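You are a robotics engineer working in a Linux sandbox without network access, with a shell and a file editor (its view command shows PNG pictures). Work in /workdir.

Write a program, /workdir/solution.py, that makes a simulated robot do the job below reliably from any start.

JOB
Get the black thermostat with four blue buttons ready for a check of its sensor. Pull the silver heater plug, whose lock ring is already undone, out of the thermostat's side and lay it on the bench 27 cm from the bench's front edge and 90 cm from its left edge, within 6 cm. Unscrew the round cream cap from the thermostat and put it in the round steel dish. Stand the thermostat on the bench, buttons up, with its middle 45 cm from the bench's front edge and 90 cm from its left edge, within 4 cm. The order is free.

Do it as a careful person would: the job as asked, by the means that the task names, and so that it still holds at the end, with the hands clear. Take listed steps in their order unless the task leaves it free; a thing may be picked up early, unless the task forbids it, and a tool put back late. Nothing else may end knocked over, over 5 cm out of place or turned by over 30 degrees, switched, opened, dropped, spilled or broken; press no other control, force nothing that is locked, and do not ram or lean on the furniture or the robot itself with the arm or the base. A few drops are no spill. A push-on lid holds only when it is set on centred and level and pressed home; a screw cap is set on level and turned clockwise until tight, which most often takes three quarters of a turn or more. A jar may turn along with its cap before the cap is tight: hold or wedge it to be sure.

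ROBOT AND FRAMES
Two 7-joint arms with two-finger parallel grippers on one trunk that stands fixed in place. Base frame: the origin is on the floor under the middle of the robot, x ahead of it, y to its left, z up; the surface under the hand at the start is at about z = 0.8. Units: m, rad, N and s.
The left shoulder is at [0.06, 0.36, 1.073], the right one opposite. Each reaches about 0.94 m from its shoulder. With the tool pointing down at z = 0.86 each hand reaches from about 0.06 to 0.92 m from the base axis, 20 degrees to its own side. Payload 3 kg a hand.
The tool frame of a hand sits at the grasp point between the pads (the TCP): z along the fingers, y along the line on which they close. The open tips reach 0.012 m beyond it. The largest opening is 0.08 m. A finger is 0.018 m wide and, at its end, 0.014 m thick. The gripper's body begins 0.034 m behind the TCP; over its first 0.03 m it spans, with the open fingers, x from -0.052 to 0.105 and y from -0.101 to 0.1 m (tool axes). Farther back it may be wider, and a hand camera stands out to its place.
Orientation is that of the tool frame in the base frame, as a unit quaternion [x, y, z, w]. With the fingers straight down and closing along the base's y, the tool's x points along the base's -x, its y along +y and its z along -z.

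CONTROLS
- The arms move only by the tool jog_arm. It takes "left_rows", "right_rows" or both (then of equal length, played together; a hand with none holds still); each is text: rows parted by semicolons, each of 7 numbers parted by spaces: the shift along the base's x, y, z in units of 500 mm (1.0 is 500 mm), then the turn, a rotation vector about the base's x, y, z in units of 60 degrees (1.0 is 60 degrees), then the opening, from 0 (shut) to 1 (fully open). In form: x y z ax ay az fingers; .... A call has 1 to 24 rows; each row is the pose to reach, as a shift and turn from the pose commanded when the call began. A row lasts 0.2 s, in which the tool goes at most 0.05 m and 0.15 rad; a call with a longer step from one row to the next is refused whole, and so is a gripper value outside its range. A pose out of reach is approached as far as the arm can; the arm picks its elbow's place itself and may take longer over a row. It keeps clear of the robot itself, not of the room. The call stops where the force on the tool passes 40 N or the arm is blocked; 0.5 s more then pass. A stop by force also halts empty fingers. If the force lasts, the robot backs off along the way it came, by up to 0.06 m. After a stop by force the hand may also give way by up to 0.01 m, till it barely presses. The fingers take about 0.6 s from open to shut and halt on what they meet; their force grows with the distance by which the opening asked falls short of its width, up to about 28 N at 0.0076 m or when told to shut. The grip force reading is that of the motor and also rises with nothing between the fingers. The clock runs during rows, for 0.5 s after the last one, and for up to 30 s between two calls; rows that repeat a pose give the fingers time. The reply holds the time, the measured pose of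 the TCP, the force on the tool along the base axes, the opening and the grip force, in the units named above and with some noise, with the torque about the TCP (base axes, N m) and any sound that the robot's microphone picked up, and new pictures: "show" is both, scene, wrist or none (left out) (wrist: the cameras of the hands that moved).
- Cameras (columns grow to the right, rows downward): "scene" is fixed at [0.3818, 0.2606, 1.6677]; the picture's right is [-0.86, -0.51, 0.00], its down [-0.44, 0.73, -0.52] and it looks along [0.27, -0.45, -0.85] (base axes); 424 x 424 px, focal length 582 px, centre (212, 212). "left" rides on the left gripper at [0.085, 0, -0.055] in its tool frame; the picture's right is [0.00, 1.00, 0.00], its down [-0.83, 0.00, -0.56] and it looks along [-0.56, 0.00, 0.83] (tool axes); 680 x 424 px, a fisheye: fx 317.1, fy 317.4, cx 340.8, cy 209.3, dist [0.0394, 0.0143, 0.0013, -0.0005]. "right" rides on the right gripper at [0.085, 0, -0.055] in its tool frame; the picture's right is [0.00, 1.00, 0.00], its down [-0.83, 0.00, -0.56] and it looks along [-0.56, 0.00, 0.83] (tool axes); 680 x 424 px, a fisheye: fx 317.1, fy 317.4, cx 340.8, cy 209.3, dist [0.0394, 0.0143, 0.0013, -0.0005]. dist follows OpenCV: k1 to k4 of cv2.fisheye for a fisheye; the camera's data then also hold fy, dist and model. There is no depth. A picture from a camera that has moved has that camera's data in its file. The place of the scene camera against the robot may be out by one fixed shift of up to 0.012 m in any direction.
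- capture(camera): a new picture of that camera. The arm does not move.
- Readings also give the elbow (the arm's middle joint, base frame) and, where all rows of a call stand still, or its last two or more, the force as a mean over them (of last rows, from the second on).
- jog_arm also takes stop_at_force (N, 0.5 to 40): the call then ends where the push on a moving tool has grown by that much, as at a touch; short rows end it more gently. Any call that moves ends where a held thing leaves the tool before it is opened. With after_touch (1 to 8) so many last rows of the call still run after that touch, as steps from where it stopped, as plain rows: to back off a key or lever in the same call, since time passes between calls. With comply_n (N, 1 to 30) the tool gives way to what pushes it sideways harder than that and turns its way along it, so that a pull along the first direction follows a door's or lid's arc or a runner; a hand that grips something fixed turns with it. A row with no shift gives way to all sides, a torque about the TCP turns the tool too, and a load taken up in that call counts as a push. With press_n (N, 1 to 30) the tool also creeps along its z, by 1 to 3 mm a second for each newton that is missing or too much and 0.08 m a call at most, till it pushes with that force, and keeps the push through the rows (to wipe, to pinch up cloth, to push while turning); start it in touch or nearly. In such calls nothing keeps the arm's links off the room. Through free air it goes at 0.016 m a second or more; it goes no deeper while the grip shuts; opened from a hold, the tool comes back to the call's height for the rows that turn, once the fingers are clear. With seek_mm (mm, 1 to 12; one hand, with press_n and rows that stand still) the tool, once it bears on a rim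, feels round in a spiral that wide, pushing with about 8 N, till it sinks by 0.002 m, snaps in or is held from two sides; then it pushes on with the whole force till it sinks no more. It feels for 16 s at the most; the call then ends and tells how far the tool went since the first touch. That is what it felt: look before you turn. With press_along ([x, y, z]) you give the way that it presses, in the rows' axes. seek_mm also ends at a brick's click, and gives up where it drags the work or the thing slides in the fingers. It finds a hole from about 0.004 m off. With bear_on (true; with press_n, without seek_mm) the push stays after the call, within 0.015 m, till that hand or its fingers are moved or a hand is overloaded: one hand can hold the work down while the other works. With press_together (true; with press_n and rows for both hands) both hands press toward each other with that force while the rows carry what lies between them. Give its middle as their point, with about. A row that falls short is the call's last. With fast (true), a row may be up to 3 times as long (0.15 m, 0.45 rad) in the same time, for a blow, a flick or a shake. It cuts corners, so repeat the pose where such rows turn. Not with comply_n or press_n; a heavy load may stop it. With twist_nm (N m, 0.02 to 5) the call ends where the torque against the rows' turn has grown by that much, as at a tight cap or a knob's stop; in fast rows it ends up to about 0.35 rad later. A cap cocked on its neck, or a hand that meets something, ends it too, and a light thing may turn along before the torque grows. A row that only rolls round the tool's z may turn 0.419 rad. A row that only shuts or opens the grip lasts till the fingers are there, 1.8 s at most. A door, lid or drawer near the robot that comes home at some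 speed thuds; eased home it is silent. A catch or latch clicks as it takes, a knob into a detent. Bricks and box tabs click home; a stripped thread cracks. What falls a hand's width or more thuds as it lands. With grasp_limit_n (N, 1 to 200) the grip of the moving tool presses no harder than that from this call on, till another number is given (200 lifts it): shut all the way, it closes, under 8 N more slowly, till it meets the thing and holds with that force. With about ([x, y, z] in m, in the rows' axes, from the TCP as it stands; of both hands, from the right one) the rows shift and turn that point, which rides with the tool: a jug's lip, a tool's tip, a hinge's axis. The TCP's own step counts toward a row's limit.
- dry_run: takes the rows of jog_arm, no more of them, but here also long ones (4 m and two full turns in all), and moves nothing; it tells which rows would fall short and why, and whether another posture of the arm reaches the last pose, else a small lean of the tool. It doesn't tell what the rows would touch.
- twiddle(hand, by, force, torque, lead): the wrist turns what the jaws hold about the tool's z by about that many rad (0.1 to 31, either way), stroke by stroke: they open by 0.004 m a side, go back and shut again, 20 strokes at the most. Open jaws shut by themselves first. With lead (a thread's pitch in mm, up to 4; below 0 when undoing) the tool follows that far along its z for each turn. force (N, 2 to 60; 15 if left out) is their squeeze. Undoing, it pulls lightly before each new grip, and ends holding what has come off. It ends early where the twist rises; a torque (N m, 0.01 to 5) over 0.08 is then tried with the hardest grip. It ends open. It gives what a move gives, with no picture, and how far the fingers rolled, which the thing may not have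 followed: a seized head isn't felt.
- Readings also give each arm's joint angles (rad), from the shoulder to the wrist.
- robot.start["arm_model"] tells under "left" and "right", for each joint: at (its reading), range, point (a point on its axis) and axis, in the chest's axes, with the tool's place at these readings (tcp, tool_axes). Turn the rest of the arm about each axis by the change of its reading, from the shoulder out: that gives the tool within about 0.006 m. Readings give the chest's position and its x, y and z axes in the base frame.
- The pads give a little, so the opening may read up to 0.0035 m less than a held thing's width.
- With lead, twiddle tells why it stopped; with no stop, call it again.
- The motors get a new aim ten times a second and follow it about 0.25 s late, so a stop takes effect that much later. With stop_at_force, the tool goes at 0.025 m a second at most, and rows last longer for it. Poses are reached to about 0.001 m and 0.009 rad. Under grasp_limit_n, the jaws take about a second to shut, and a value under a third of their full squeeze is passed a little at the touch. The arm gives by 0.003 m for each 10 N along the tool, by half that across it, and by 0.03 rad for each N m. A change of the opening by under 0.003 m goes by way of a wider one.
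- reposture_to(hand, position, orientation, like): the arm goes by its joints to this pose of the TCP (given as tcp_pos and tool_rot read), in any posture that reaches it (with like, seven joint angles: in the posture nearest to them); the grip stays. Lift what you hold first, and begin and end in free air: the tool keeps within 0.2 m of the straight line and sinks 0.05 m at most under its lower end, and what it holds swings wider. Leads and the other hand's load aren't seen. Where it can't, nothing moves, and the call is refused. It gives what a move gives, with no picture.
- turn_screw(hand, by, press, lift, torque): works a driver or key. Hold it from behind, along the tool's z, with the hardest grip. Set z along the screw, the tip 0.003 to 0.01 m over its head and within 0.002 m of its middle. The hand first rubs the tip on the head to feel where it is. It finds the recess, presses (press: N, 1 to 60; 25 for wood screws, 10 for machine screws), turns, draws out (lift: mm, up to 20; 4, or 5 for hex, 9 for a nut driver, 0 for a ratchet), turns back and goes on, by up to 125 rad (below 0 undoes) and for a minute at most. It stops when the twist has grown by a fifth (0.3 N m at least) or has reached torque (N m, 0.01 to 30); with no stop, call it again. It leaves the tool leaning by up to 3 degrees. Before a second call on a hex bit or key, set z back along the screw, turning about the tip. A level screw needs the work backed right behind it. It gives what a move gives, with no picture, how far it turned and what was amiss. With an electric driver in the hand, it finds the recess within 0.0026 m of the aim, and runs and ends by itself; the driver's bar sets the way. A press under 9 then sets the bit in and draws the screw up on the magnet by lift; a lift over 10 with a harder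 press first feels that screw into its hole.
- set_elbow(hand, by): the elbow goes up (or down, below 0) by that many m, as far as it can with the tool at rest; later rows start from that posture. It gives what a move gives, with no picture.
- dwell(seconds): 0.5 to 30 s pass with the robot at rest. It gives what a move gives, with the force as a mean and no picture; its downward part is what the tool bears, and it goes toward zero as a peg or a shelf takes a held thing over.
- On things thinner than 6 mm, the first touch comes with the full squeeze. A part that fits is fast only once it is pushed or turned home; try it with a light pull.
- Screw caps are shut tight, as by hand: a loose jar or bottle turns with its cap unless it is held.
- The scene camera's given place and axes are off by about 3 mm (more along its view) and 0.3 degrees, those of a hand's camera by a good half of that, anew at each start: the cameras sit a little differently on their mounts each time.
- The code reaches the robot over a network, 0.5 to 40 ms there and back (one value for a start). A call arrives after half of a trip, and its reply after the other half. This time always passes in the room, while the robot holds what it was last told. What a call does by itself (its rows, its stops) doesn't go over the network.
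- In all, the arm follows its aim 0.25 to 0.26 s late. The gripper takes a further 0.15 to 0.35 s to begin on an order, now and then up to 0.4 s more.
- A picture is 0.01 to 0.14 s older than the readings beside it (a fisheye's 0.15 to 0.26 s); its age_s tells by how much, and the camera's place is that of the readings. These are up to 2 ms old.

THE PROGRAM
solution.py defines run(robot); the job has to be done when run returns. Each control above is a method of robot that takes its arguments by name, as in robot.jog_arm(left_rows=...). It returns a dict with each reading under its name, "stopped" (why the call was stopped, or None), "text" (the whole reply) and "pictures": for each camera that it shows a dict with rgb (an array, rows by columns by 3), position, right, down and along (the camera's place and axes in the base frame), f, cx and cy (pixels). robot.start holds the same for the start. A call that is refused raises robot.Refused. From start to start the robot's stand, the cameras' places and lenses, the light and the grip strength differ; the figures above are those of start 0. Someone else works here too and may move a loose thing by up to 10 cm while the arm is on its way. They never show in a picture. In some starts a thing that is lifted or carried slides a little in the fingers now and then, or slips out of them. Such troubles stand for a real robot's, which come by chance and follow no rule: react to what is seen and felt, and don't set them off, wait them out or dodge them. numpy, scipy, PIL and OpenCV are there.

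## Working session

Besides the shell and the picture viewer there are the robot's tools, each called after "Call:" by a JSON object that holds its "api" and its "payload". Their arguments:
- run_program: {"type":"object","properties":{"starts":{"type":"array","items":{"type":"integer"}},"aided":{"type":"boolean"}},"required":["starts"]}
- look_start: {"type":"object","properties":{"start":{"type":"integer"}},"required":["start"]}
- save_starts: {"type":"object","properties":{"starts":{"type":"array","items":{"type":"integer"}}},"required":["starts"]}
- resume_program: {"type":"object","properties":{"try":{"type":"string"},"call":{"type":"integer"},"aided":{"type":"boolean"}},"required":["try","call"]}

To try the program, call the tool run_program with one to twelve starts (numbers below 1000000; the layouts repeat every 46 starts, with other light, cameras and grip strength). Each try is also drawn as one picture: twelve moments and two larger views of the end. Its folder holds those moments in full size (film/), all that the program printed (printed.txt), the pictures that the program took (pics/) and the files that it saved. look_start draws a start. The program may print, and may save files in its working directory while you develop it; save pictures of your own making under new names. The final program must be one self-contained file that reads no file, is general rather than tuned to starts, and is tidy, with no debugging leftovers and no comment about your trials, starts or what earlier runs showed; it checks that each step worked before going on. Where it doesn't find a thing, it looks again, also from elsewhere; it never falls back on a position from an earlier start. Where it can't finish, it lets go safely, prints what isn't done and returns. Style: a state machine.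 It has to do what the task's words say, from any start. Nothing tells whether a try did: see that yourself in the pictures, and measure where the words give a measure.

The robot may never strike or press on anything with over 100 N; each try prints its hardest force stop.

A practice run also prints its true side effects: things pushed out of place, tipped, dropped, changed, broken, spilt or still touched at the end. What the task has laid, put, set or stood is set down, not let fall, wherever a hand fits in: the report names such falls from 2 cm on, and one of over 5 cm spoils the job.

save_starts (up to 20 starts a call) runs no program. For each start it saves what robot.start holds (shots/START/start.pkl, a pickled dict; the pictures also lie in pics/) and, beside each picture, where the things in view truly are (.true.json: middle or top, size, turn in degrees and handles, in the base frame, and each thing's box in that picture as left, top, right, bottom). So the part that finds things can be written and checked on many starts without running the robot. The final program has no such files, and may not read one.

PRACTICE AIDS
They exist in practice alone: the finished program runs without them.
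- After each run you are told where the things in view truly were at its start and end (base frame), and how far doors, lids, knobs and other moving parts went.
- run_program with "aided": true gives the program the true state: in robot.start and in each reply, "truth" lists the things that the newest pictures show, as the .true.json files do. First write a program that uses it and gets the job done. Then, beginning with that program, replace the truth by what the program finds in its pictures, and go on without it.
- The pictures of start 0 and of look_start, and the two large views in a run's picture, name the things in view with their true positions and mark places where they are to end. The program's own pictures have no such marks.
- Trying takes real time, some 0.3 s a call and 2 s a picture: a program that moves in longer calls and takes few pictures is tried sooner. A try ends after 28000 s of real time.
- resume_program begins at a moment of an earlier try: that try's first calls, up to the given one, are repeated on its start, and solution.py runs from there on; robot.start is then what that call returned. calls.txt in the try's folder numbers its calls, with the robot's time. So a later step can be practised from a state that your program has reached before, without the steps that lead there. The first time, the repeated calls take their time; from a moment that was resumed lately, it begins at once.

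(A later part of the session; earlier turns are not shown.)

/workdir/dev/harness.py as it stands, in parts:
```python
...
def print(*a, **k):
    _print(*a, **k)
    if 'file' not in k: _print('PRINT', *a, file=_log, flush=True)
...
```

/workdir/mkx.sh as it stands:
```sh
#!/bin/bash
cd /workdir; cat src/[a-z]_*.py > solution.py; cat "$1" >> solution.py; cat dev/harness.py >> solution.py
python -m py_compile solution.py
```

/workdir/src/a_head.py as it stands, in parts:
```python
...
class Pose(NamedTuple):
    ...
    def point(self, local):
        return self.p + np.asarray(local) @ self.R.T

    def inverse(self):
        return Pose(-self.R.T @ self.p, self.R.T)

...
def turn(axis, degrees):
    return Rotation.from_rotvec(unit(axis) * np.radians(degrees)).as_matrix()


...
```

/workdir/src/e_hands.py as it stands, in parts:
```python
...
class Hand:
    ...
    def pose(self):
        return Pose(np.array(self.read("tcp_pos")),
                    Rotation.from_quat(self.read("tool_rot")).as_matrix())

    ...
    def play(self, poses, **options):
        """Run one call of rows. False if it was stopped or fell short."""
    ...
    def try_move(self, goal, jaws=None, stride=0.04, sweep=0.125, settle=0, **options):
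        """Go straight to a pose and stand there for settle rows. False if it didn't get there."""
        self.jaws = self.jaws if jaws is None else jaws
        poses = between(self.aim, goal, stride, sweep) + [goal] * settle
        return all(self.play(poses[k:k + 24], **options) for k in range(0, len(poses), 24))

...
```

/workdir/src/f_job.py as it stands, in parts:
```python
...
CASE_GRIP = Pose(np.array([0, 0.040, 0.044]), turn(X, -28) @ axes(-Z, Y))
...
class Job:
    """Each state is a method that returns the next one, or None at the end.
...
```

Call:
{"api": "run_program", "payload": {"starts": [0], "aided": true}}

```text
start 0: the program ran to its end; ended at 115 s after 116 calls; force stops 0; side effects: none; picture: runs/031_start0/film.png
truly, at the start (base frame, m): heater plug middle [0.664, -0.013, 0.832], turned 104.0 degrees; sensor housing middle [0.712, 0.051, 0.829], slid to 0.0 (shut 0.0, open 0.0); thermostat middle [0.67, 0.05, 0.828], turned -90.0 degrees; nut middle [0.448, 0.268, 0.818], turned -70.0 degrees; nut middle [0.458, 0.236, 0.818], turned -40.0 degrees; steel parts dish middle [0.44, 0.25, 0.821], turned -90.0 degrees; nut middle [0.422, 0.242, 0.818], turned -90.0 degrees; fan lock ring middle [0.615, -0.225, 0.808], turned to 360.0 degrees (shut 0.0, open 360.0); fan plug middle [0.616, -0.236, 0.807], turned 11.0 degrees; aa battery middle [0.987, -0.186, 1.092], turned 0.0 degrees; heater lock ring middle [0.664, -0.002, 0.832], turned to 360.0 degrees (shut 0.0, open 360.0); nut middle [0.976, -0.187, 1.016], turned -7.0 degrees; aa battery middle [0.995, -0.206, 1.092], turned 0.0 degrees; heater lead middle [0.645, 0.122, 0.805]; unit button middle [0.865, -0.12, 0.858], slid to -0.0 (shut 0.0, open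 0.002); washer middle [0.976, -0.284, 1.013], turned -7.0 degrees
truly, at the end (base frame, m): heater plug middle [0.577, 0.004, 0.833], turned -45.0 degrees; sensor housing middle [0.654, -0.014, 0.833], slid to -0.0 (shut 0.0, open 0.0); thermostat middle [0.637, 0.024, 0.831], turned -156.0 degrees; work bench top [0.7, 0.05, 0.8], turned -90.0 degrees; down arrow button middle [0.655, 0.041, 0.857], slid to -0.0 (shut 0.0, open 0.001); up arrow button middle [0.662, 0.027, 0.858], slid to -0.0 (shut 0.0, open 0.001); power button middle [0.608, 0.02, 0.857], slid to -0.0 (shut 0.0, open 0.001); settings button middle [0.614, 0.006, 0.857], slid to -0.0 (shut 0.0, open 0.001); heater lead middle [0.602, 0.151, 0.806]; supply lead middle [0.667, 0.016, 0.807]; sensor cap middle [0.659, -0.026, 0.834], turned -156.0 degrees; capacitor middle [0.8, 0.265, 0.807], turned -60.0 degrees; heater lock ring middle [0.586, 0.009, 0.834], turned to 360.0 degrees (shut 0.0, open 360.0); terminal block middle [0.82, 0.295, 0.805], turned -78.0 degrees; nut middle [0.458, 0.236, 0.818], turned -40.0 degrees; warming plate middle [0.715, 0.41, 0.808], turned -90.0 degrees
truly, parts that move: sensor housing slides from 0 (shut) to 0 (open) mm: 0 at the start, 0 to 0 on the way, -0 at the end; fan lock ring turns from 0 (shut) to 360 (open) degrees: 360 at the start, 360 to 360 on the way, 360 at the end; heater lock ring turns from 0 (shut) to 360 (open) degrees: 360 at the start, 360 to 360 on the way, 360 at the end; unit button slides from 0 (shut) to 2 (open) mm: -0 at the start, -0 to -0 on the way, -0 at the end; socket switch turns from -12 (shut) to 12 (open) degrees: 12 at the start, 12 to 12 on the way, 12 at the end; power button slides from 0 (shut) to 1 (open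) mm: -0 at the start, -0 to -0 on the way, -0 at the end; down arrow button slides from 0 (shut) to 1 (open) mm: -0 at the start, -0 to -0 on the way, -0 at the end; settings button slides from 0 (shut) to 1 (open) mm: -0 at the start, -0 to -0 on the way, -0 at the end
unscrew: the right hand didn't get there: stopped in row 13 (right hand): the held thing left the tool
recover: the left hand didn't get there: it fell short
recover: the left hand didn't get there: it fell short
recover: the left hand didn't get there: it fell short
recover: the left hand didn't get there: it fell short
recover: the left hand didn't get there: it fell short
recover: the left hand didn't get there: it fell short
recover: the left hand didn't get there: it fell short
recover: the left hand didn't get there: it fell short
recover: the left hand didn't get there: it fell short
recover: the left hand didn't get there: it fell short
recover: the left hand didn't get there: it fell short
recover: the left hand didn't get there: it fell short
recover: the left hand didn't get there: it fell short
recover: the left hand didn't get there: it fell short
recover: the left hand didn't get there: it fell short
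recover: the left hand didn't get there: it fell short
recover: the left hand didn't get there: it fell short
recover: the left hand didn't get there: it fell short
recover: the left hand didn't get there: it fell short
recover: the left hand didn't get there: it fell short
recover: the left hand didn't get there: it fell short
recover: the left hand didn't get there: it fell short
recover: the left hand didn't get there: it fell short
recover: the left hand didn't get there: it fell short
recover: the left hand didn't get there: it fell short
recover: the left hand didn't get there: it fell short
recover: the left hand didn't get there: it fell short
recover: the left hand didn't get there: it fell short
recover: the left hand didn't get there: it fell short
recover: the left hand didn't get there: it fell short
recover: the left hand didn't get there: it fell short
recover: the left hand didn't get there: it fell short
recover: the left hand didn't get there: it fell short
recover: the left hand didn't get there: it fell short
recover: the left hand didn't get there: it fell short
recover: the left hand didn't get there: it fell short
recover: the left hand didn't get there: it fell short
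recover: the left hand didn't get there: it fell short
recover: the left hand didn't get there: it fell short
give_up: the left hand didn't get there: it fell short
Not done: the cap into the dish; the plug to its place; the thermostat to its place
```

```bash
cd /workdir && cut -c1-170 runs/031_start0/log.txt | head -170
```

```text
      TRUE 0.0 heater plug [0.664, -0.013, 0.832] 104.0 90
      TRUE 0.0 thermostat [0.67, 0.05, 0.828] -90.0 0
      TRUE 0.0 steel parts dish [0.44, 0.25, 0.821] -90.0 0
      TRUE 1.9 sensor cap [0.725, 0.051, 0.829] -90.0 90
  .1 1.9 survey r p=[0.4492, -0.3502, 1.1182] F=[1.1, 0.4, 0.7] o=0.0799,0.0799
  .2 3.9 survey l p=[0.4519, 0.3988, 1.1188] F=[-0.38, 0.1, 0.0] o=0.0799,0.0799
   find_dish p003_survey_left [0.4355 0.2495 0.8   ]  err [-5. -1.]
  .4 7.2 survey l p=[0.4952, 0.7204, 1.0992] F=[-0.23, 0.87, 0.0] o=0.0799,0.0799
  .6 9.2 survey l p=[0.4423, 0.8589, 1.1493] F=[-0.11, 0.6, 0.06] o=0.0799,0.0799
   find_bench p007_survey_left [0.31  0.898 0.8  ] 0.0 err 
   find_case p008_grip_case_scene [0.6693 0.0448 0.8   ] 0.1 err [-1. -5.]
  .11 15.0 grip_case/measure_case l p=[0.6576, 0.0453, 0.9717] F=[0.53, -0.88, -0.1] o=0.0799,0.0799
  .12 15.7 grip_case/measure_case l p=[0.6576, 0.0455, 0.9718] F=[0.13, 0.06, 0.11] o=0.0799,0.0799
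   find_case p013_grip_case_left [0.6694 0.0494 0.8   ] -0.0 err [-1. -1.]
  .14 19.6 grip_case/measure_case l p=[0.6687, 0.0576, 0.9693] F=[0.05, 0.01, 0.08] o=0.0799,0.0799
   find_case p015_grip_case_left [0.6695 0.0509 0.8   ] 0.2 err [-0.  1.]
  .16 21.8 grip_case l p=[0.6706, 0.0993, 0.9186] F=[-0.02, -0.07, 0.35] o=0.0799,0.0799
   find_case p017_grip_case_left [0.6698 0.0531 0.8   ] -0.1 err [-0.  3.]
  .18 22.9 grip_case l p=[0.6688, 0.1034, 0.871] F=[0.2, -1.3, 1.2] o=0.0799,0.0799
  .19 24.8 grip_case l p=[0.6703, 0.0894, 0.8424] F=[-0.4, -0.1, -0.2] o=0.0799,0.0799
  .20 26.4 grip_case l p=[0.6701, 0.0894, 0.8426] F=[0.06, -0.18, 0.38] o=0.069,0.0799
      TRUE 31.9 heater plug [0.573, 0.025, 0.845] -67.0 90
      TRUE 31.9 thermostat [0.634, 0.042, 0.846] -158.0 38
      TRUE 31.9 sensor cap [0.65, 0.002, 0.881] -158.0 52
  .21 31.9 present_cap/carry_case l p=[0.6671, 0.0645, 0.8576] F=[0.8, -0.3, -2.8] o=0.069,0.0799
  .22 34.5 unscrew r p=[0.6937, -0.1087, 0.9707] F=[-0.7, 0.0, -0.6] o=0.069,0.0799
  .23 36.1 unscrew r p=[0.6717, -0.046, 0.9201] F=[-0.01, 0.09, -0.09] o=0.069,0.0599
   find_cap_on_neck p024_unscrew_right [0.6484 0.0002 0.8796]  err [-2. -2. -0.]
  .25 37.2 unscrew r p=[0.6526, -0.0147, 0.8908] F=[-0.5, -0.1, 0.7] o=0.069,0.0599
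  .26 38.7 unscrew r p=[0.6459, 0.0012, 0.88] F=[-0.6, 0.4, -0.2] o=0.069,0.0599
  .27 40.3 unscrew r p=[0.6461, 0.0011, 0.8802] F=[-0.1, -0.13, 0.07] o=0.069,0.0458
      TRUE 43.5 heater plug [0.575, 0.049, 0.884] -100.0 70
      TRUE 43.5 thermostat [0.635, 0.054, 0.864] -168.0 44
      TRUE 43.5 sensor cap [0.656, 0.016, 0.898] -168.0 52
   STOP 28 43.5 unscrew stopped in row 13 (right hand): the held thing left the tool; the commanded pose is now the measured one
  .28 43.5 unscrew r p=[0.6455, -0.0047, 0.8746] F=[-3.62, -10.86, -7.59] o=0.0699,0.0
PRINT unscrew: the right hand didn't get there: stopped in row 13 (right hand): the held thing left the tool
  .29 44.6 recover/clear r p=[0.6456, -0.0042, 0.8747] F=[0.24, -0.04, 0.08] o=0.0699,0.014
  .30 45.7 recover/clear r p=[0.68, -0.085, 0.942] F=[0.1, 0.3, -0.9] o=0.0699,0.014
  .31 46.6 recover/clear r p=[0.6791, -0.0847, 0.989] F=[0.3, 0.8, -0.5] o=0.0699,0.014
  .32 50.0 recover/clear r p=[0.4482, -0.3507, 1.12] F=[0.0, 0.3, -0.3] o=0.0699,0.0801
      TRUE 52.4 heater plug [0.59, 0.004, 0.87] -154.0 73
      TRUE 52.4 thermostat [0.646, 0.022, 0.848] -156.0 17
      TRUE 52.4 sensor cap [0.67, -0.028, 0.848] -156.0 90
  .33 52.4 recover/clear/set_case_down/carry_case l p=[0.6841, 0.039, 0.8486] F=[0.0, -0.1, -2.8] o=0.069,0.0801
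      TRUE 53.1 thermostat [0.646, 0.022, 0.844] -156.0 18
  .34 53.1 recover/clear/set_case_down l p=[0.6842, 0.0389, 0.8449] F=[0.2, 0.4, 0.2] o=0.069,0.0801
      TRUE 54.8 heater plug [0.577, 0.004, 0.833] -45.0 91
      TRUE 54.8 thermostat [0.637, 0.024, 0.831] -156.0 3
      TRUE 54.8 sensor cap [0.659, -0.026, 0.834] -156.0 87
  .35 54.8 recover/clear/set_case_down l p=[0.6847, 0.0406, 0.8451] F=[-0.16, -0.03, 0.19] o=0.08,0.0801
  .36 56.6 recover/clear l p=[0.7272, 0.06, 0.9286] F=[-0.3, -0.9, -0.6] o=0.08,0.0801
  .37 57.6 recover/clear l p=[0.7243, 0.0602, 0.9639] F=[-0.8, 0.1, 0.1] o=0.08,0.0801
PRINT recover: the left hand didn't get there: it fell short
  .38 58.4 recover/clear r p=[0.4481, -0.3509, 1.1202] F=[0.3, 0.18, -0.16] o=0.08,0.0801
  .39 59.6 recover/clear l p=[0.7215, 0.0603, 0.9908] F=[-1.1, -0.5, -0.1] o=0.08,0.0801
  .40 60.5 recover/clear l p=[0.7147, 0.0778, 0.9953] F=[0.1, -0.5, -0.4] o=0.08,0.0801
PRINT recover: the left hand didn't get there: it fell short
  .41 61.2 recover/clear r p=[0.4482, -0.3508, 1.1202] F=[0.13, -0.45, -0.04] o=0.08,0.0801
  .42 62.0 recover/clear l p=[0.7146, 0.0802, 0.9965] F=[-0.6, 0.0, 0.0] o=0.08,0.0801
PRINT recover: the left hand didn't get there: it fell short
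  .43 62.7 recover/clear r p=[0.4481, -0.3508, 1.1202] F=[-0.3, -0.03, 0.03] o=0.08,0.0801
  .44 63.4 recover/clear l p=[0.7144, 0.0824, 0.9974] F=[0.1, 0.0, -0.4] o=0.08,0.0801
PRINT recover: the left hand didn't get there: it fell short
  .45 64.1 recover/clear r p=[0.4482, -0.3508, 1.1202] F=[0.23, -0.08, 0.19] o=0.08,0.0801
  .46 64.8 recover/clear l p=[0.7145, 0.0837, 0.9981] F=[-0.3, -0.9, -0.2] o=0.08,0.0801
PRINT recover: the left hand didn't get there: it fell short
  .47 65.5 recover/clear r p=[0.4481, -0.3508, 1.1202] F=[0.23, -0.1, 0.15] o=0.08,0.0801
  .48 66.2 recover/clear l p=[0.7149, 0.0851, 0.9991] F=[0.7, 0.5, 0.4] o=0.08,0.0801
PRINT recover: the left hand didn't get there: it fell short
  .49 67.0 recover/clear r p=[0.4482, -0.3508, 1.1202] F=[-0.09, -0.23, -0.38] o=0.08,0.0801
  .50 67.7 recover/clear l p=[0.7147, 0.0869, 0.9999] F=[-0.4, -0.2, 1.3] o=0.08,0.0801
PRINT recover: the left hand didn't get there: it fell short
  .51 68.4 recover/clear r p=[0.4482, -0.3508, 1.1202] F=[0.09, -0.1, 0.39] o=0.08,0.0801
  .52 69.1 recover/clear l p=[0.7143, 0.0887, 0.9996] F=[0.0, -0.1, 0.1] o=0.08,0.0801
PRINT recover: the left hand didn't get there: it fell short
  .53 69.8 recover/clear r p=[0.4481, -0.3508, 1.1202] F=[-0.23, -0.12, 0.13] o=0.08,0.0801
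  .54 70.6 recover/clear l p=[0.7145, 0.0897, 1.0009] F=[0.4, -0.1, 0.4] o=0.08,0.0801
PRINT recover: the left hand didn't get there: it fell short
  .55 71.3 recover/clear r p=[0.4482, -0.3508, 1.1202] F=[0.09, 0.17, 0.18] o=0.08,0.0801
  .56 72.0 recover/clear l p=[0.7146, 0.0927, 1.0012] F=[-0.8, -0.1, 0.4] o=0.08,0.0801
PRINT recover: the left hand didn't get there: it fell short
  .57 72.7 recover/clear r p=[0.4482, -0.3508, 1.1202] F=[0.01, -0.09, 0.29] o=0.08,0.0801
  .58 73.5 recover/clear l p=[0.7145, 0.0935, 1.0019] F=[0.4, 0.7, -0.4] o=0.08,0.0801
PRINT recover: the left hand didn't get there: it fell short
  .59 74.2 recover/clear r p=[0.4482, -0.3508, 1.1202] F=[-0.08, -0.1, 0.13] o=0.08,0.0801
  .60 75.0 recover/clear l p=[0.7145, 0.0954, 1.0033] F=[-0.5, 0.0, -0.5] o=0.08,0.0801
PRINT recover: the left hand didn't get there: it fell short
  .61 75.7 recover/clear r p=[0.4482, -0.3507, 1.1202] F=[-0.14, -0.12, -0.13] o=0.08,0.0801
  .62 76.4 recover/clear l p=[0.7145, 0.0964, 1.003] F=[-0.4, 0.1, -1.1] o=0.08,0.0801
PRINT recover: the left hand didn't get there: it fell short
  .63 77.1 recover/clear r p=[0.4482, -0.3508, 1.1202] F=[0.0, -0.13, -0.23] o=0.08,0.0801
  .64 77.9 recover/clear l p=[0.7139, 0.0987, 1.0047] F=[-0.4, 1.0, 0.1] o=0.08,0.0801
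PRINT recover: the left hand didn't get there: it fell short
  .65 78.6 recover/clear r p=[0.4482, -0.3508, 1.1202] F=[0.08, 0.09, -0.13] o=0.08,0.0801
  .66 79.3 recover/clear l p=[0.7141, 0.1003, 1.0044] F=[-0.4, 0.3, 0.2] o=0.08,0.0801
PRINT recover: the left hand didn't get there: it fell short
  .67 80.0 recover/clear r p=[0.4482, -0.3508, 1.1202] F=[-0.32, -0.01, 0.12] o=0.08,0.0801
  .68 80.7 recover/clear l p=[0.7142, 0.1017, 1.0059] F=[-0.9, 0.7, -0.4] o=0.08,0.0801
PRINT recover: the left hand didn't get there: it fell short
  .69 81.5 recover/clear r p=[0.4481, -0.3508, 1.1202] F=[0.36, -0.26, 0.09] o=0.08,0.0801
  .70 82.2 recover/clear l p=[0.7142, 0.1043, 1.007] F=[0.3, 0.8, 0.0] o=0.08,0.0801
PRINT recover: the left hand didn't get there: it fell short
  .71 82.9 recover/clear r p=[0.4481, -0.3509, 1.1202] F=[0.34, 0.06, -0.05] o=0.08,0.0801
  .72 83.6 recover/clear l p=[0.714, 0.1062, 1.008] F=[0.4, -0.4, 0.0] o=0.08,0.0801
PRINT recover: the left hand didn't get there: it fell short
  .73 84.3 recover/clear r p=[0.4482, -0.3508, 1.1202] F=[-0.18, 0.08, 0.16] o=0.08,0.0801
  .74 85.0 recover/clear l p=[0.7141, 0.1082, 1.0086] F=[-0.3, 0.3, -0.8] o=0.08,0.0801
PRINT recover: the left hand didn't get there: it fell short
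  .75 85.8 recover/clear r p=[0.4481, -0.3509, 1.1202] F=[0.35, -0.24, 0.36] o=0.08,0.0801
  .76 86.5 recover/clear l p=[0.7133, 0.1099, 1.0091] F=[-0.3, 0.1, 0.2] o=0.08,0.0801
PRINT recover: the left hand didn't get there: it fell short
  .77 87.2 recover/clear r p=[0.4482, -0.3508, 1.1202] F=[0.14, 0.07, 0.01] o=0.08,0.0801
  .78 87.9 recover/clear l p=[0.7139, 0.1115, 1.0104] F=[-0.6, 0.0, 0.5] o=0.08,0.0801
PRINT recover: the left hand didn't get there: it fell short
  .79 88.6 recover/clear r p=[0.4482, -0.3507, 1.1202] F=[-0.06, -0.26, 0.07] o=0.08,0.0801
  .80 89.4 recover/clear l p=[0.7136, 0.1127, 1.0102] F=[0.1, -0.4, -0.1] o=0.08,0.0801
PRINT recover: the left hand didn't get there: it fell short
  .81 90.1 recover/clear r p=[0.4482, -0.3508, 1.1202] F=[-0.25, 0.0, -0.26] o=0.08,0.0801
  .82 90.8 recover/clear l p=[0.7134, 0.1145, 1.0109] F=[0.7, 0.4, -0.1] o=0.08,0.0801
PRINT recover: the left hand didn't get there: it fell short
  .83 91.5 recover/clear r p=[0.4482, -0.3508, 1.1202] F=[0.01, 0.06, 0.16] o=0.08,0.0801
  .84 92.2 recover/clear l p=[0.7137, 0.1164, 1.012] F=[-0.5, 1.2, 0.0] o=0.08,0.0801
PRINT recover: the left hand didn't get there: it fell short
  .85 93.0 recover/clear r p=[0.4482, -0.3508, 1.1202] F=[0.09, -0.02, -0.4] o=0.08,0.0801
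  .86 93.7 recover/clear l p=[0.7137, 0.1182, 1.0125] F=[-0.4, 0.1, -0.2] o=0.08,0.0801
PRINT recover: the left hand didn't get there: it fell short
  .87 94.4 recover/clear r p=[0.4482, -0.3508, 1.1202] F=[-0.23, 0.15, 0.04] o=0.08,0.0801
  .88 95.1 recover/clear l p=[0.7125, 0.1202, 1.0136] F=[-0.4, 0.8, 0.7] o=0.08,0.0801
PRINT recover: the left hand didn't get there: it fell short
  .89 95.8 recover/clear r p=[0.4482, -0.3508, 1.1202] F=[-0.19, -0.08, 0.24] o=0.08,0.0801
  .90 96.5 recover/clear l p=[0.7138, 0.1221, 1.0143] F=[-0.2, 0.4, -0.3] o=0.08,0.0801
PRINT recover: the left hand didn't get there: it fell short
  .91 97.3 recover/clear r p=[0.4482, -0.3507, 1.1202] F=[0.24, 0.4, 0.01] o=0.08,0.0801
  .92 98.0 recover/clear l p=[0.7134, 0.1235, 1.0147] F=[0.9, -0.4, 0.2] o=0.08,0.0801
PRINT recover: the left hand didn't get there: it fell short
  .93 98.7 recover/clear r p=[0.4481, -0.3508, 1.1202] F=[0.01, 0.0, -0.11] o=0.08,0.0801
  .94 99.6 recover/clear l p=[0.713, 0.1252, 1.0157] F=[1.1, -0.3, -0.2] o=0.08,0.0801
PRINT recover: the left hand didn't get there: it fell short
  .95 100.3 recover/clear r p=[0.4481, -0.3508, 1.1202] F=[0.02, 0.39, -0.32] o=0.08,0.0801
  .96 101.1 recover/clear l p=[0.713, 0.1263, 1.0158] F=[-0.3, -0.6, 0.1] o=0.08,0.0801
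PRINT recover: the left hand didn't get there: it fell short
  .97 101.8 recover/clear r p=[0.4481, -0.3508, 1.1202] F=[-0.06, 0.07, 0.11] o=0.08,0.0801
  .98 102.5 recover/clear l p=[0.713, 0.1287, 1.0171] F=[0.3, 0.5, -0.2] o=0.08,0.0801
PRINT recover: the left hand didn't get there: it fell short
  .99 103.2 recover/clear r p=[0.4482, -0.3508, 1.1202] F=[-0.05, -0.28, 0.08] o=0.08,0.0801
  .100 103.9 recover/clear l p=[0.7131, 0.1294, 1.0176] F=[0.2, -1.3, 0.4] o=0.08,0.0801
PRINT recover: the left hand didn't get there: it fell short
  .101 104.7 recover/clear r p=[0.4482, -0.3508, 1.1202] F=[-0.15, -0.19, -0.13] o=0.08,0.0801
  .102 105.4 recover/clear l p=[0.7121, 0.1321, 1.0175] F=[-0.7, -0.1, -1.3] o=0.08,0.0801
PRINT recover: the left hand didn't get there: it fell short
  .103 106.1 recover/clear r p=[0.4481, -0.3508, 1.1202] F=[-0.47, -0.08, -0.11] o=0.08,0.0801
  .104 106.8 recover/clear l p=[0.7125, 0.1328, 1.0186] F=[0.2, -0.1, -0.3] o=0.08,0.0801
PRINT recover: the left hand didn't get there: it fell short
  .105 107.5 recover/clear r p=[0.4482, -0.3508, 1.1202] F=[0.39, 0.11, 0.15] o=0.08,0.0801
  .106 108.2 recover/clear l p=[0.7127, 0.136, 1.0199] F=[-0.1, -0.1, 0.6] o=0.08,0.0801
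PRINT recover: the left hand didn't get there: it fell short
  .107 109.0 recover/clear r p=[0.4481, -0.3508, 1.1202] F=[0.08, -0.11, 0.1] o=0.08,0.0801
  .108 109.7 recover/clear l p=[0.7121, 0.1374, 1.0204] F=[0.1, 0.9, -0.2] o=0.08,0.0801
PRINT recover: the left hand didn't get there: it fell short
  .109 110.4 recover/clear r p=[0.4481, -0.3508, 1.1202] F=[-0.06, -0.07, -0.27] o=0.08,0.0801
  .110 111.1 recover/clear l p=[0.7122, 0.1395, 1.0205] F=[0.0, -0.4, -1.0] o=0.08,0.0801
PRINT recover: the left hand didn't get there: it fell short
  .111 111.8 recover/clear r p=[0.4481, -0.3508, 1.1202] F=[0.1, -0.09, 0.05] o=0.08,0.0801
  .112 112.6 recover/clear l p=[0.7124, 0.1402, 1.0216] F=[-0.9, -0.3, -0.4] o=0.08,0.0801
PRINT recover: the left hand didn't get there: it fell short
  .113 113.3 recover/clear r p=[0.4482, -0.3508, 1.1202] F=[0.09, 0.12, 0.04] o=0.08,0.0801
  .114 114.0 recover/clear l p=[0.7121, 0.1425, 1.022] F=[0.0, -1.1, -0.4] o=0.08,0.0801
PRINT recover: the left hand didn't get there: it fell short
  .115 114.7 give_up/clear r p=[0.4481, -0.3508, 1.1202] F=[0.14, -0.34, 0.32] o=0.08,0.0801
```

View /workdir/runs/031_start0/film.png

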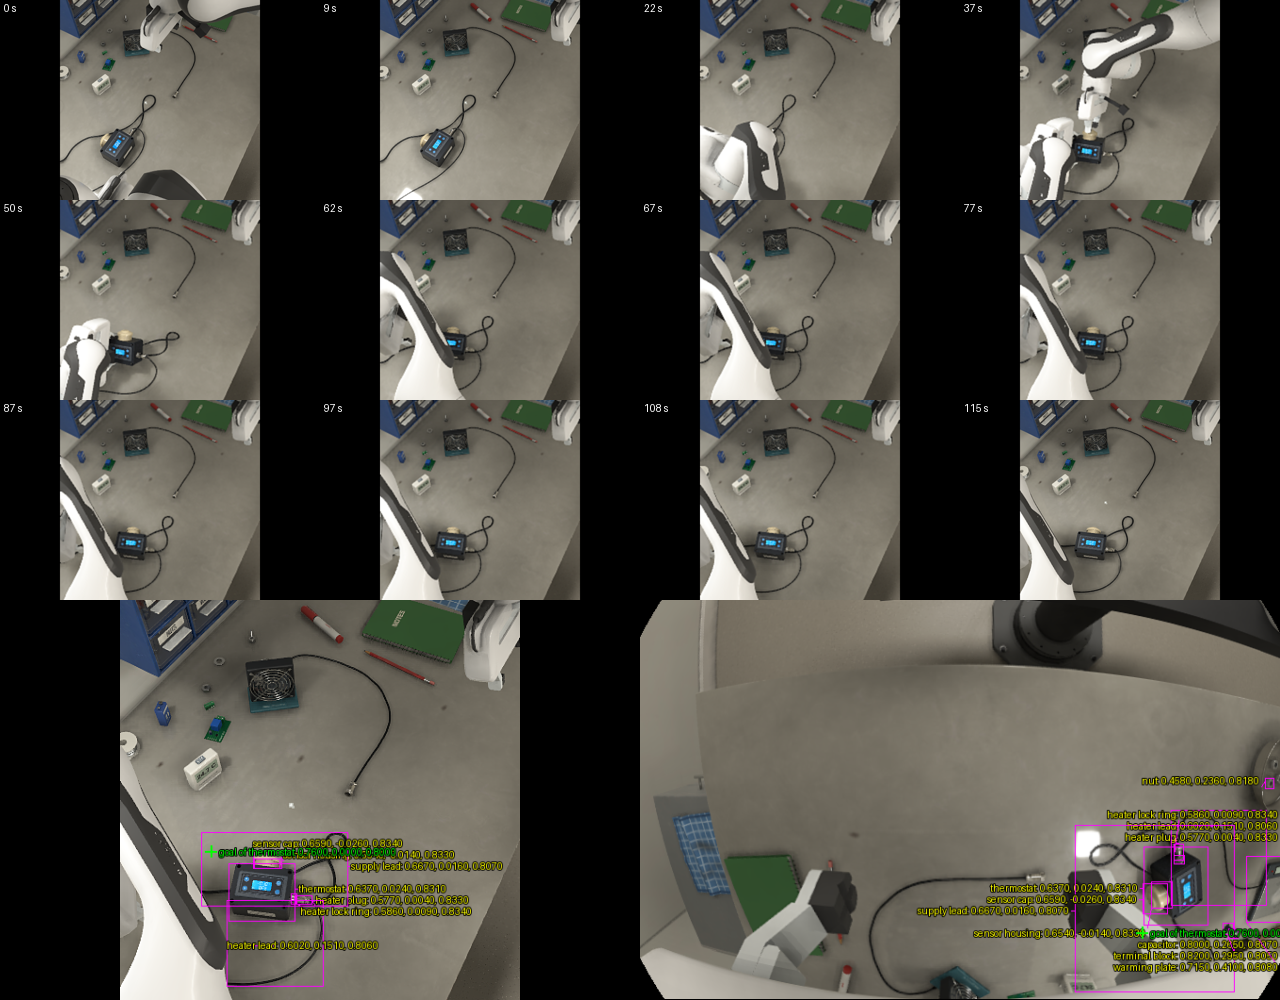

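```bash
cd /workdir && ls dev runs/031_start0 runs/031_start0/film; sed -n 25,32p runs/031_start0/calls.txt | cut -c1-900
```

```text
dev:
cam.py
e1.py
e10.py
e11.py
e2.py
e3.py
e4.py
e5.py
e6.py
e7.py
e8.py
e9.py
harness.py
ik.py
lib0.py
r1.py
t2.py
t_bench.py
t_case.py
t_dish.py
t_small.py
x1.py
x2.py
x3.py

runs/031_start0:
calls.txt
film
film.png
log.txt
p003_survey_left.pkl
p005_survey_left.pkl
p007_survey_left.pkl
p008_grip_case_scene.pkl
p013_grip_case_left.pkl
p015_grip_case_left.pkl
p017_grip_case_left.pkl
p024_unscrew_right.pkl
pics
printed.txt
solution.py

runs/031_start0/film:
00_0s.png
01_9s.png
02_22s.png
03_37s.png
04_50s.png
05_62s.png
06_67s.png
07_77s.png
08_87s.png
09_97s.png
10_108s.png
11_115s.png
25 37.2 s jog_arm
26 38.7 s jog_arm
27 40.3 s jog_arm
28 43.5 s jog_arm
29 44.6 s jog_arm
30 45.7 s jog_arm
31 46.6 s jog_arm
32 50.0 s jog_arm
```

```bash
cd /workdir && cat dev/x1.py; echo ------; cat dev/e9.py | head -120
```

```text
def run(robot):
    job = Job(robot); right = job.right
    case = tipped(WORK_EDGE, WORK_TILT); axis = case.R[:, 0]
    seat = right.aim
    def cap(): return np.array(robot.truth['sensor cap']['centre'])
    def rep(tag): print(tag, 'o', right.opening, 'gf', right.read('grasp_force'), 'Fax %.1f' % (right.force @ seat.R[:, 2]), 'cap in tool', 1000 * right.pose.inverse().point(cap()), robot.truth['sensor cap']['tilt'])
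    right.jaws = 0.0
    right.play([right.aim], grasp_limit_n=8)
    rep('grip')
    seat = Pose(seat.p, turn(axis, 65) @ seat.R)
    right.move(seat, sweep=0.3, settle=3)
    rep('roll')
    for d in (0.003, 0.005, 0.007):
        right.move(seat.backed(d), settle=3); rep(f'pull {d}')
    if right.force @ seat.R[:, 2] > 2:
        print('rock', job.rock_off(seat)); rep('rocked')
    right.move(seat.backed(0.05), stride=0.02, settle=2); rep('out')
    right.move(Pose(np.array([0.62, -0.13, 0.92]), turn(Z, 40) @ DOWN))
    right.move(Pose(np.array([0.55, -0.12, 0.83]), turn(Z, 40) @ DOWN), settle=2); rep('over')
    right.lower(0.805, 3); rep('down'); print(right.pose.p)
    right.grip(0.75); rep('open')
    right.move(right.aim.shifted(0.03 * Z), settle=1); rep('up')
------
def run(robot):
    b=Bot(robot); b.snap('scene'); b.snap('right')
    b.grip['right']=0.75
    Z=[0,0,1]
    def tilted(edge,yaw,beta):
        T2=rot(Z,yaw)@rot([0,1,0],-beta); return np.array(edge)-T2@[-0.0345,0,0],T2
    c2,T2=tilted([0.63,0.05,0.8025],-68,38)
    cap=lambda X:c2+T2@[X,0.001,0.029]; ax=T2[:,0]
    l0=b.pos('left')
    def rep(tag):
        l=b.last; t=b.truth
        print(tag,'F',np.round(T2.T@l['right_force'],1),'M',np.round(T2.T@l['right_moment'],2),l['right_opening'],'p',np.round(1000*T2.T@(b.pos('right')-cap(0)),1),'L',np.round(1000*T2.T@(b.pos('left')-l0),1),'cap',np.round(1000*T2.T@(np.array(t['sensor cap']['centre'])-t['thermostat']['centre'])),t['sensor cap']['yaw'],t['sensor cap']['tilt'])
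    def side():
        F=np.array(b.last['right_force']); return F-ax*(F@ax)
    def step(d=0,roll=0,hold=3,lat=None):
        s=side(); s=s*0.0003 if np.linalg.norm(s)>0.8 else 0*s
        if lat is not None: s=T2@[0,*lat]
        b.go('right',b.cmd['right'][0]+ax*d+s,rot(ax,roll)@b.cmd['right'][1],hold=hold)
    b.fingers('right',0)
    step(0.0004,64); rep('turn')
    step(0.002); rep('pull')
    for lat in ((0.003,0),(-0.006,0),(0.003,0.003),(0,-0.006),(0,0.003)):
        step(lat=lat); rep('lat')
    step(0.004); rep('pull')
    for r in (-20,-20,-20,20,20,20):
        step(0,r); rep(f'roll{r}')
    for k in range(9):
        step(0.003); rep('pull')
        if np.dot(b.last['right_force'],ax)<-20: break
    b.snap('right','c2'); b.snap('left','c3'); rep('off')
```

```bash
cd /workdir && ls runs; for r in runs/02[0-9]* runs/030*; do echo $r; head -c 300 $r/printed.txt | head -3; done
```

```text
003_start4
005_start4
006_start4
007_start4
008_start4
009_start4
010_start4
011_start4
012_start3
013_start3
014_start3
015_start3
016_start3
017_start3
018_start3
019_start3
020_start3
021_start3
022_start3
023_start3
024_start3
025_start0
025_start1
025_start2
026_start0
027_start0
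028_start0
029_start0
030_start1
031_start0
runs/020_start3
turn F [ 0.7  0.2 -0.5] M [0.04 0.   0.06] 0.0452 p [63.4  2.2 -0.3] r 64.0 L -0.0 cap [57.  1.  1.] 47.0 52 []
pull F [ 0.3 -2.2  0.5] M [-0.03 -0.   -0.  ] 0.0452 p [65.2  2.7 -0.3] r 64.0 L 0.0 cap [59.  1.  1.] 47.0 52 []
pull F [-4.1 -2.1  0. ] M [0.01 0.01 0.04] 0.0452 p [66.3  1.9 -0.5] r 64.runs/021_start3
turn F [0.1 0.4 0.4] M [-0.02  0.01  0.  ] 0.046 p [59.5  2.2 -1.3] r 64.0 L 0.0 cap [58.  2.  0.] 47.0 52 []
pull F [-2.3 -2.1  0.5] M [ 0.03 -0.01 -0.02] 0.046 p [60.7  2.5 -1.1] r 64.0 L 0.1 cap [59.  1.  1.] 47.0 52 []
pull F [-3.5 -1.8 -0.1] M [-0.03  0.   -0.03] 0.046 p [61.4  1.9 -1.3] r 64.0runs/022_start3
turn F [-0.5 -1.5  0.6] M [-0.    0.01  0.  ] 0.0455 p [59.3  2.7 -1.3] r 64.0 L -0.1 cap [58.  1.  0.] 47.0 52
pull F [-6.5 -0.7  1. ] M [-0.02 -0.02 -0.03] 0.0455 p [63.5  1.1 -1.3] r 64.0 L 2.5 cap [60.  2.  0.] 48.0 52
tilt0 F [-5.6 -0.5 -0. ] M [ 0.08 -0.07 -0.14] 0.0453 p [63.7  1.9 -1.8] r 64runs/023_start3
turn F [-0.6 -1.   1.3] M [-0.01  0.01 -0.  ] 0.0455 p [59.6  2.3 -1.4] r 64.0 L 0.0 cap [58.  1.  0.] 47.0 52
rock F [ 0.7 -0.3 -0. ] M [-0.02 -0.02 -0.02] 0.0447 p [67.7  2.1 -1.9] r 64.0 L -0.1 cap [62.  2. -0.] 46.0 52
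rock F [-0.3 -0.4 -0.5] M [-0.04  0.   -0.03] 0.0447 p [69.6  1.4 -1.8] r 64.runs/024_start3
turn F [-0.5 -1.5  0.6] M [-0.    0.01  0.  ] 0.0455 p [59.3  2.7 -1.3] r 64.0 L -0.1 cap [58.  1.  0.] 47.0 52
turn F [ 0.1 -0.1  0. ] M [-0.02 -0.01  0.  ] 0.046 p [59.2  2.1 -0.4] r 35.0 L -0.0 cap [57.  1.  1.] 84.0 52
rock F [-4.1  0.7  1.7] M [-0.    0.03 -0.02] 0.046 p [66.2  1.4 -1.4] r 35.0runs/025_start0
p, stop_at_force=6, settle=1)
    ~~~~~~~~~~^^^^^^^^^^^^^^^^^^^^^^^^^^^^^^^^^
  File "solution.py", line 351, in move
runs/025_start1
6, settle=1)
    ~~~~~~~~~~^^^^^^^^^^^^^^^^^^^^^^^^^^^^^^^^^^^^^^^^^^^^^^^^^^
  File "solution.py", line 351, in move
runs/025_start2
tate()
  File "solution.py", line 562, in put_cap
    right.move(view_of(self.dish + DISH_FLOOR_Z * Z, 70, 20, 0.22), jaws=1.0, settle=2)
runs/026_start0
grip o 0.0461 gf 7.4 Fax -0.2 cap in tool [ 0.6428  0.1721 -2.4632] 52
roll o 0.0461 gf 7.8 Fax -0.8 cap in tool [ 1.1276  0.1402 -2.7765] 52
pull 0.003 o 0.0461 gf 7.8 Fax 1.1 cap in tool [ 0.7343  0.2077 -3.2784] 52
runs/027_start0
over o 0.045 gf 26.3 F [ 0.53  0.08 -1.08] z 0.8209 cap in tool [ 1.6 -0.2 -1.1] 3
gentle o 0.0457 gf 4.1 F [-0.16 -0.06 -0.27] z 0.8209 cap in tool [ 1.5 -0.3 -1.1] 3
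down o 0.0457 gf 4.5 F [0.2 0.  0.6] z 0.8158 cap in tool [ 1.7 -0.4 -1.2] 3
runs/028_start0
over o 0.0453 F [-0.08 -0.06 -0.74] z 0.8298 in tool [ 0.1  0.5 -0.2] 1 18.0
tilt o 0.0453 F [ 0.04 -0.16  0.32] z 0.8294 in tool [ 0.2  0.2 -0.6] 35 14.0
down o 0.0457 F [-0.6 -0.4 -0.8] z 0.8155 in tool [-0.8 -0.   7.4] 2 18.0
runs/029_start0
   freed True
8 0 o 0.0455 in tool [ 2.9 -0.2  4.6] 0 15.0 free o 0.0596 in tool [ 2.   1.  26.6] 0 15.0
8 4 o 0.0461 in tool [ 1.8 -0.5  5. ] 0 15.0 free o 0.0602 in tool [ 0.5 -0.8 24.1] 0 15.0
runs/030_start1
start 24.0 o 0.0692 35.3 F [-0.23 -0.2   1.39] M [-0.01, 0.1, -0.02] err [ 1. -1. -1.] dyaw 2 0 z 0.8008
up 25.1 o 0.0692 35.0 F [-0.1   0.34  0.43] M [-0.05, -0.03, -0.03] err [ 1. -2. -1.] dyaw 2 0 z 0.8012
0 26.2 o 0.0692 34.9 F [-0.31 -0.26 -1.73] M [0.1, 0.0, 0.02] err [ 1. -2. -1.] dyaw 2 0 z 
```

```bash
cd /workdir && grep -n "CASE_GRIP =\|WORK_\|STROKE\|HOVER" runs/025_start0/solution.py | head -30; awk '/def unscrew/,/def put_cap/' runs/025_start0/solution.py | head -90; for s in 0 2; do grep -v "^  \." runs/025_start$s/log.txt | cut -c1-160 | head -24; done
```

```text
383:CASE_GRIP = Pose(np.array([0, 0.040, 0.044]), turn(X, -28) @ axes(-Z, Y))
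384:HOVER = 0.0015
387:WORK_EDGE = (0.63, 0.05)
388:WORK_YAW = -68
389:WORK_TILT = 38
390:STROKE = (-5, 60)
402:    R = turn(Z, WORK_YAW) @ turn(Y, -tilt)
403:    return Pose(on_bench(edge, 0, HOVER + 0.001).p + R[:, 0] * CASE_HALF[0], R)
479:        self.carry_case(self.case.shifted(HOVER * Z))
480:        self.carry_case(tipped(WORK_EDGE, 0), stride=0.02)
482:        for tilt in (WORK_TILT / 2, WORK_TILT):
483:            self.carry_case(tipped(WORK_EDGE, tilt))
495:        right.move(on_axis(0.065, STROKE[0]), jaws=CAP_JAWS, settle=2)
497:        right.move(on_axis(0.02, STROKE[0]))
498:        right.move(on_axis(0, STROKE[0]), stop_at_force=6, settle=1)
503:            right.move(on_axis(0, STROKE[1]), sweep=0.125 if stroke == 1 else 0.3, settle=3, twist_nm=1.6)
507:            if stroke >= 9 and stroke % 2 and self.rock_off(on_axis(0, STROKE[1])):
510:            right.move(on_axis(0, STROKE[1]))
511:            right.move(on_axis(0, STROKE[0]), sweep=0.3, settle=1)
512:        right.move(on_axis(0.05, STROKE[1]), stride=0.02, settle=2)
518:        for tilt in (WORK_TILT / 2, 0):
519:            self.carry_case(tipped(WORK_EDGE, tilt))
535:        self.carry_case(case.shifted(HOVER * Z), stride=0.02, settle=1)
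589:        self.carry_case(self.case.shifted(HOVER * Z))
    def unscrew(self):
        right, axis = self.right, self.case.R[:, 0]
        middle = self.case.point(CAP_MIDDLE)

        def on_axis(out, roll):
            return Pose(middle + axis * out, self.case.R @ turn(X, roll) @ axes(-X, -Y))

        right.move(on_axis(0.145, 0))
        right.move(on_axis(0.065, STROKE[0]), jaws=CAP_JAWS, settle=2)
        right.look()
        right.move(on_axis(0.02, STROKE[0]))
        right.move(on_axis(0, STROKE[0]), stop_at_force=6, settle=1)
        for stroke in range(1, 25):
            right.grip(0.0)
            if not right.holds(CAP_WIDTHS):
                raise Trouble("the cap isn't between the fingers")
            right.move(on_axis(0, STROKE[1]), sweep=0.125 if stroke == 1 else 0.3, settle=3, twist_nm=1.6)
            sideways = right.force - axis * (right.force @ axis)
            if np.linalg.norm(sideways) > 1.5:
                middle = middle + 0.0003 * sideways
            if stroke >= 9 and stroke % 2 and self.rock_off(on_axis(0, STROKE[1])):
                break
            right.grip(CAP_JAWS)
            right.move(on_axis(0, STROKE[1]))
            right.move(on_axis(0, STROKE[0]), sweep=0.3, settle=1)
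        right.move(on_axis(0.05, STROKE[1]), stride=0.02, settle=2)
        right.look()
        self.cap_is = "held"
        right.move(Pose(np.array([0.62, -0.13, 0.92]), turn(Z, 40) @ DOWN))
        right.move(Pose(np.array([0.55, -0.12, 0.85]), turn(Z, 40) @ DOWN), settle=2)
        right.look()
        for tilt in (WORK_TILT / 2, 0):
            self.carry_case(tipped(WORK_EDGE, tilt))
        self.stand_case(on_bench(self.bench.point([CASE_PLACE[0] - 0.09, 0.05 - CASE_PLACE[1], 0]), 0))
        return self.put_cap

    def rock_off(self, seat):
        right = self.right
        for pull in (0.008, 0.012, 0.016):
            drawn = seat.backed(pull)
            right.play([Pose(drawn.p, drawn.R @ turn(X, 6 * side))
                        for side in (0, 1, 1, 0, -1, -1, 0, 1, 1, 0, -1, -1, 0, 0, 0, 0)])
            if right.force @ seat.R[:, 2] < 2:
                return True
        right.move(seat, settle=1)
        return False

    def stand_case(self, case):
        self.carry_case(case.shifted(HOVER * Z), stride=0.02, settle=1)
        self.left.lower(self.left.aim.p[2] - 0.005, 4)
        self.left.grip(1.0)
        self.left.move(self.left.aim.backed(0.08), settle=2)
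        self.left.look()
        self.park(self.left)

    def put_cap(self):
      TRUE 0.0 heater plug [0.664, -0.013, 0.832] 104.0 90
      TRUE 0.0 thermostat [0.67, 0.05, 0.828] -90.0 0
      TRUE 0.0 steel parts dish [0.44, 0.25, 0.821] -90.0 0
      TRUE 2.0 sensor cap [0.725, 0.051, 0.829] -90.0 90
   find_bench (array([0.31 , 0.898, 0.8  ]), 0.0)
   find_dish [0.414  0.2675 0.8   ]
   find_case (array([0.668 , 0.0452, 0.8   ]), -0.0)
   find_case (array([0.6679, 0.0497, 0.8   ]), -0.1)
   find_case (array([0.6683, 0.0514, 0.8   ]), 0.1)
   find_case (array([0.6685, 0.0522, 0.8   ]), -0.0)
      TRUE 27.3 heater plug [0.581, -0.001, 0.836] -169.0 90
      TRUE 27.3 thermostat [0.641, 0.018, 0.832] -157.0 0
      TRUE 27.3 sensor cap [0.663, -0.033, 0.832] -157.0 90
      TRUE 29.2 heater plug [0.576, 0.009, 0.844] -69.0 90
      TRUE 29.2 thermostat [0.636, 0.026, 0.841] -158.0 19
      TRUE 29.2 sensor cap [0.657, -0.022, 0.86] -158.0 71
      TRUE 30.5 heater plug [0.57, 0.024, 0.847] -68.0 90
      TRUE 30.5 thermostat [0.631, 0.04, 0.847] -158.0 38
      TRUE 30.5 sensor cap [0.648, 0.0, 0.882] -158.0 52
      TRUE 43.6 heater plug [0.574, 0.019, 0.842] -60.0 94
      TRUE 102.4 sensor cap [0.651, -0.006, 0.886] 46.0 53
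      TRUE 103.9 sensor cap [0.665, -0.038, 0.912] 46.0 53
      TRUE 106.5 sensor cap [0.621, -0.132, 0.922] 15.0 2
      TRUE 108.0 sensor cap [0.546, -0.123, 0.852] 15.0 2
      TRUE 0.0 heater plug [0.714, 0.037, 0.832] 104.0 90
      TRUE 0.0 thermostat [0.72, 0.1, 0.828] -90.0 0
      TRUE 0.0 steel parts dish [0.49, 0.3, 0.821] -90.0 0
      TRUE 2.0 sensor cap [0.775, 0.101, 0.829] -90.0 90
   find_bench None
   find_dish [0.4605 0.311  0.8   ]
   find_case (array([0.7132, 0.1059, 0.8   ]), 0.1)
   find_case (array([0.7172, 0.0989, 0.8   ]), -0.1)
   find_case (array([0.7168, 0.1015, 0.8   ]), -0.1)
   find_case (array([0.7167, 0.103 , 0.8   ]), -0.3)
      TRUE 28.2 heater plug [0.582, 0.0, 0.833] 171.0 90
      TRUE 28.2 thermostat [0.642, 0.018, 0.828] -157.0 0
      TRUE 28.2 sensor cap [0.664, -0.032, 0.829] -157.0 90
      TRUE 30.1 heater plug [0.576, 0.007, 0.841] -68.0 90
      TRUE 30.1 thermostat [0.637, 0.025, 0.838] -157.0 19
      TRUE 30.1 sensor cap [0.658, -0.023, 0.857] -157.0 71
      TRUE 31.2 heater plug [0.57, 0.019, 0.845] -68.0 90
      TRUE 31.2 thermostat [0.63, 0.036, 0.845] -157.0 38
      TRUE 31.2 sensor cap [0.648, -0.003, 0.879] -157.0 52
      TRUE 42.7 heater plug [0.574, 0.017, 0.842] -62.0 93
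      TRUE 49.4 thermostat [0.634, 0.037, 0.846] -155.0 39
      TRUE 106.2 heater plug [0.572, 0.013, 0.842] -62.0 92
      TRUE 106.2 thermostat [0.631, 0.033, 0.845] -155.0 38
      TRUE 106.2 sensor cap [0.65, -0.008, 0.881] -8.0 52
```

```bash
cd /workdir && cat > dev/x4.py <<'EOF'

def run(robot):
    job = Job(robot); right, left = job.right, job.left
    seat = right.aim; axis = -seat.R[:, 2]
    case = left.aim @ CASE_GRIP.inverse()
    def rep(tag):
        t = robot.truth; r = robot.last
        loc = lambda n: np.round(1000 * case.inverse().point(t[n]['centre']))
        print(tag, 'o', left.opening, right.opening, 'F', np.round(case.R.T @ right.force, 1), 'M', np.round(case.R.T @ r['right_moment'], 2), 'tcp', np.round(1000 * case.inverse().point(right.pose.p), 1), 'cap', loc('sensor cap'), 'plug', loc('heater plug'), 'case', loc('thermostat'), r['left_grasp_force'], r['right_grasp_force'])
    right.play([seat]); rep('start')
    for a in range(5, 66, 6):
        ok = right.try_move(Pose(seat.p, turn(axis, a) @ seat.R), settle=1)
        rep(a)
        if not ok: break
EOF
./mkx.sh dev/x4.py
```

```text
(no output)
```

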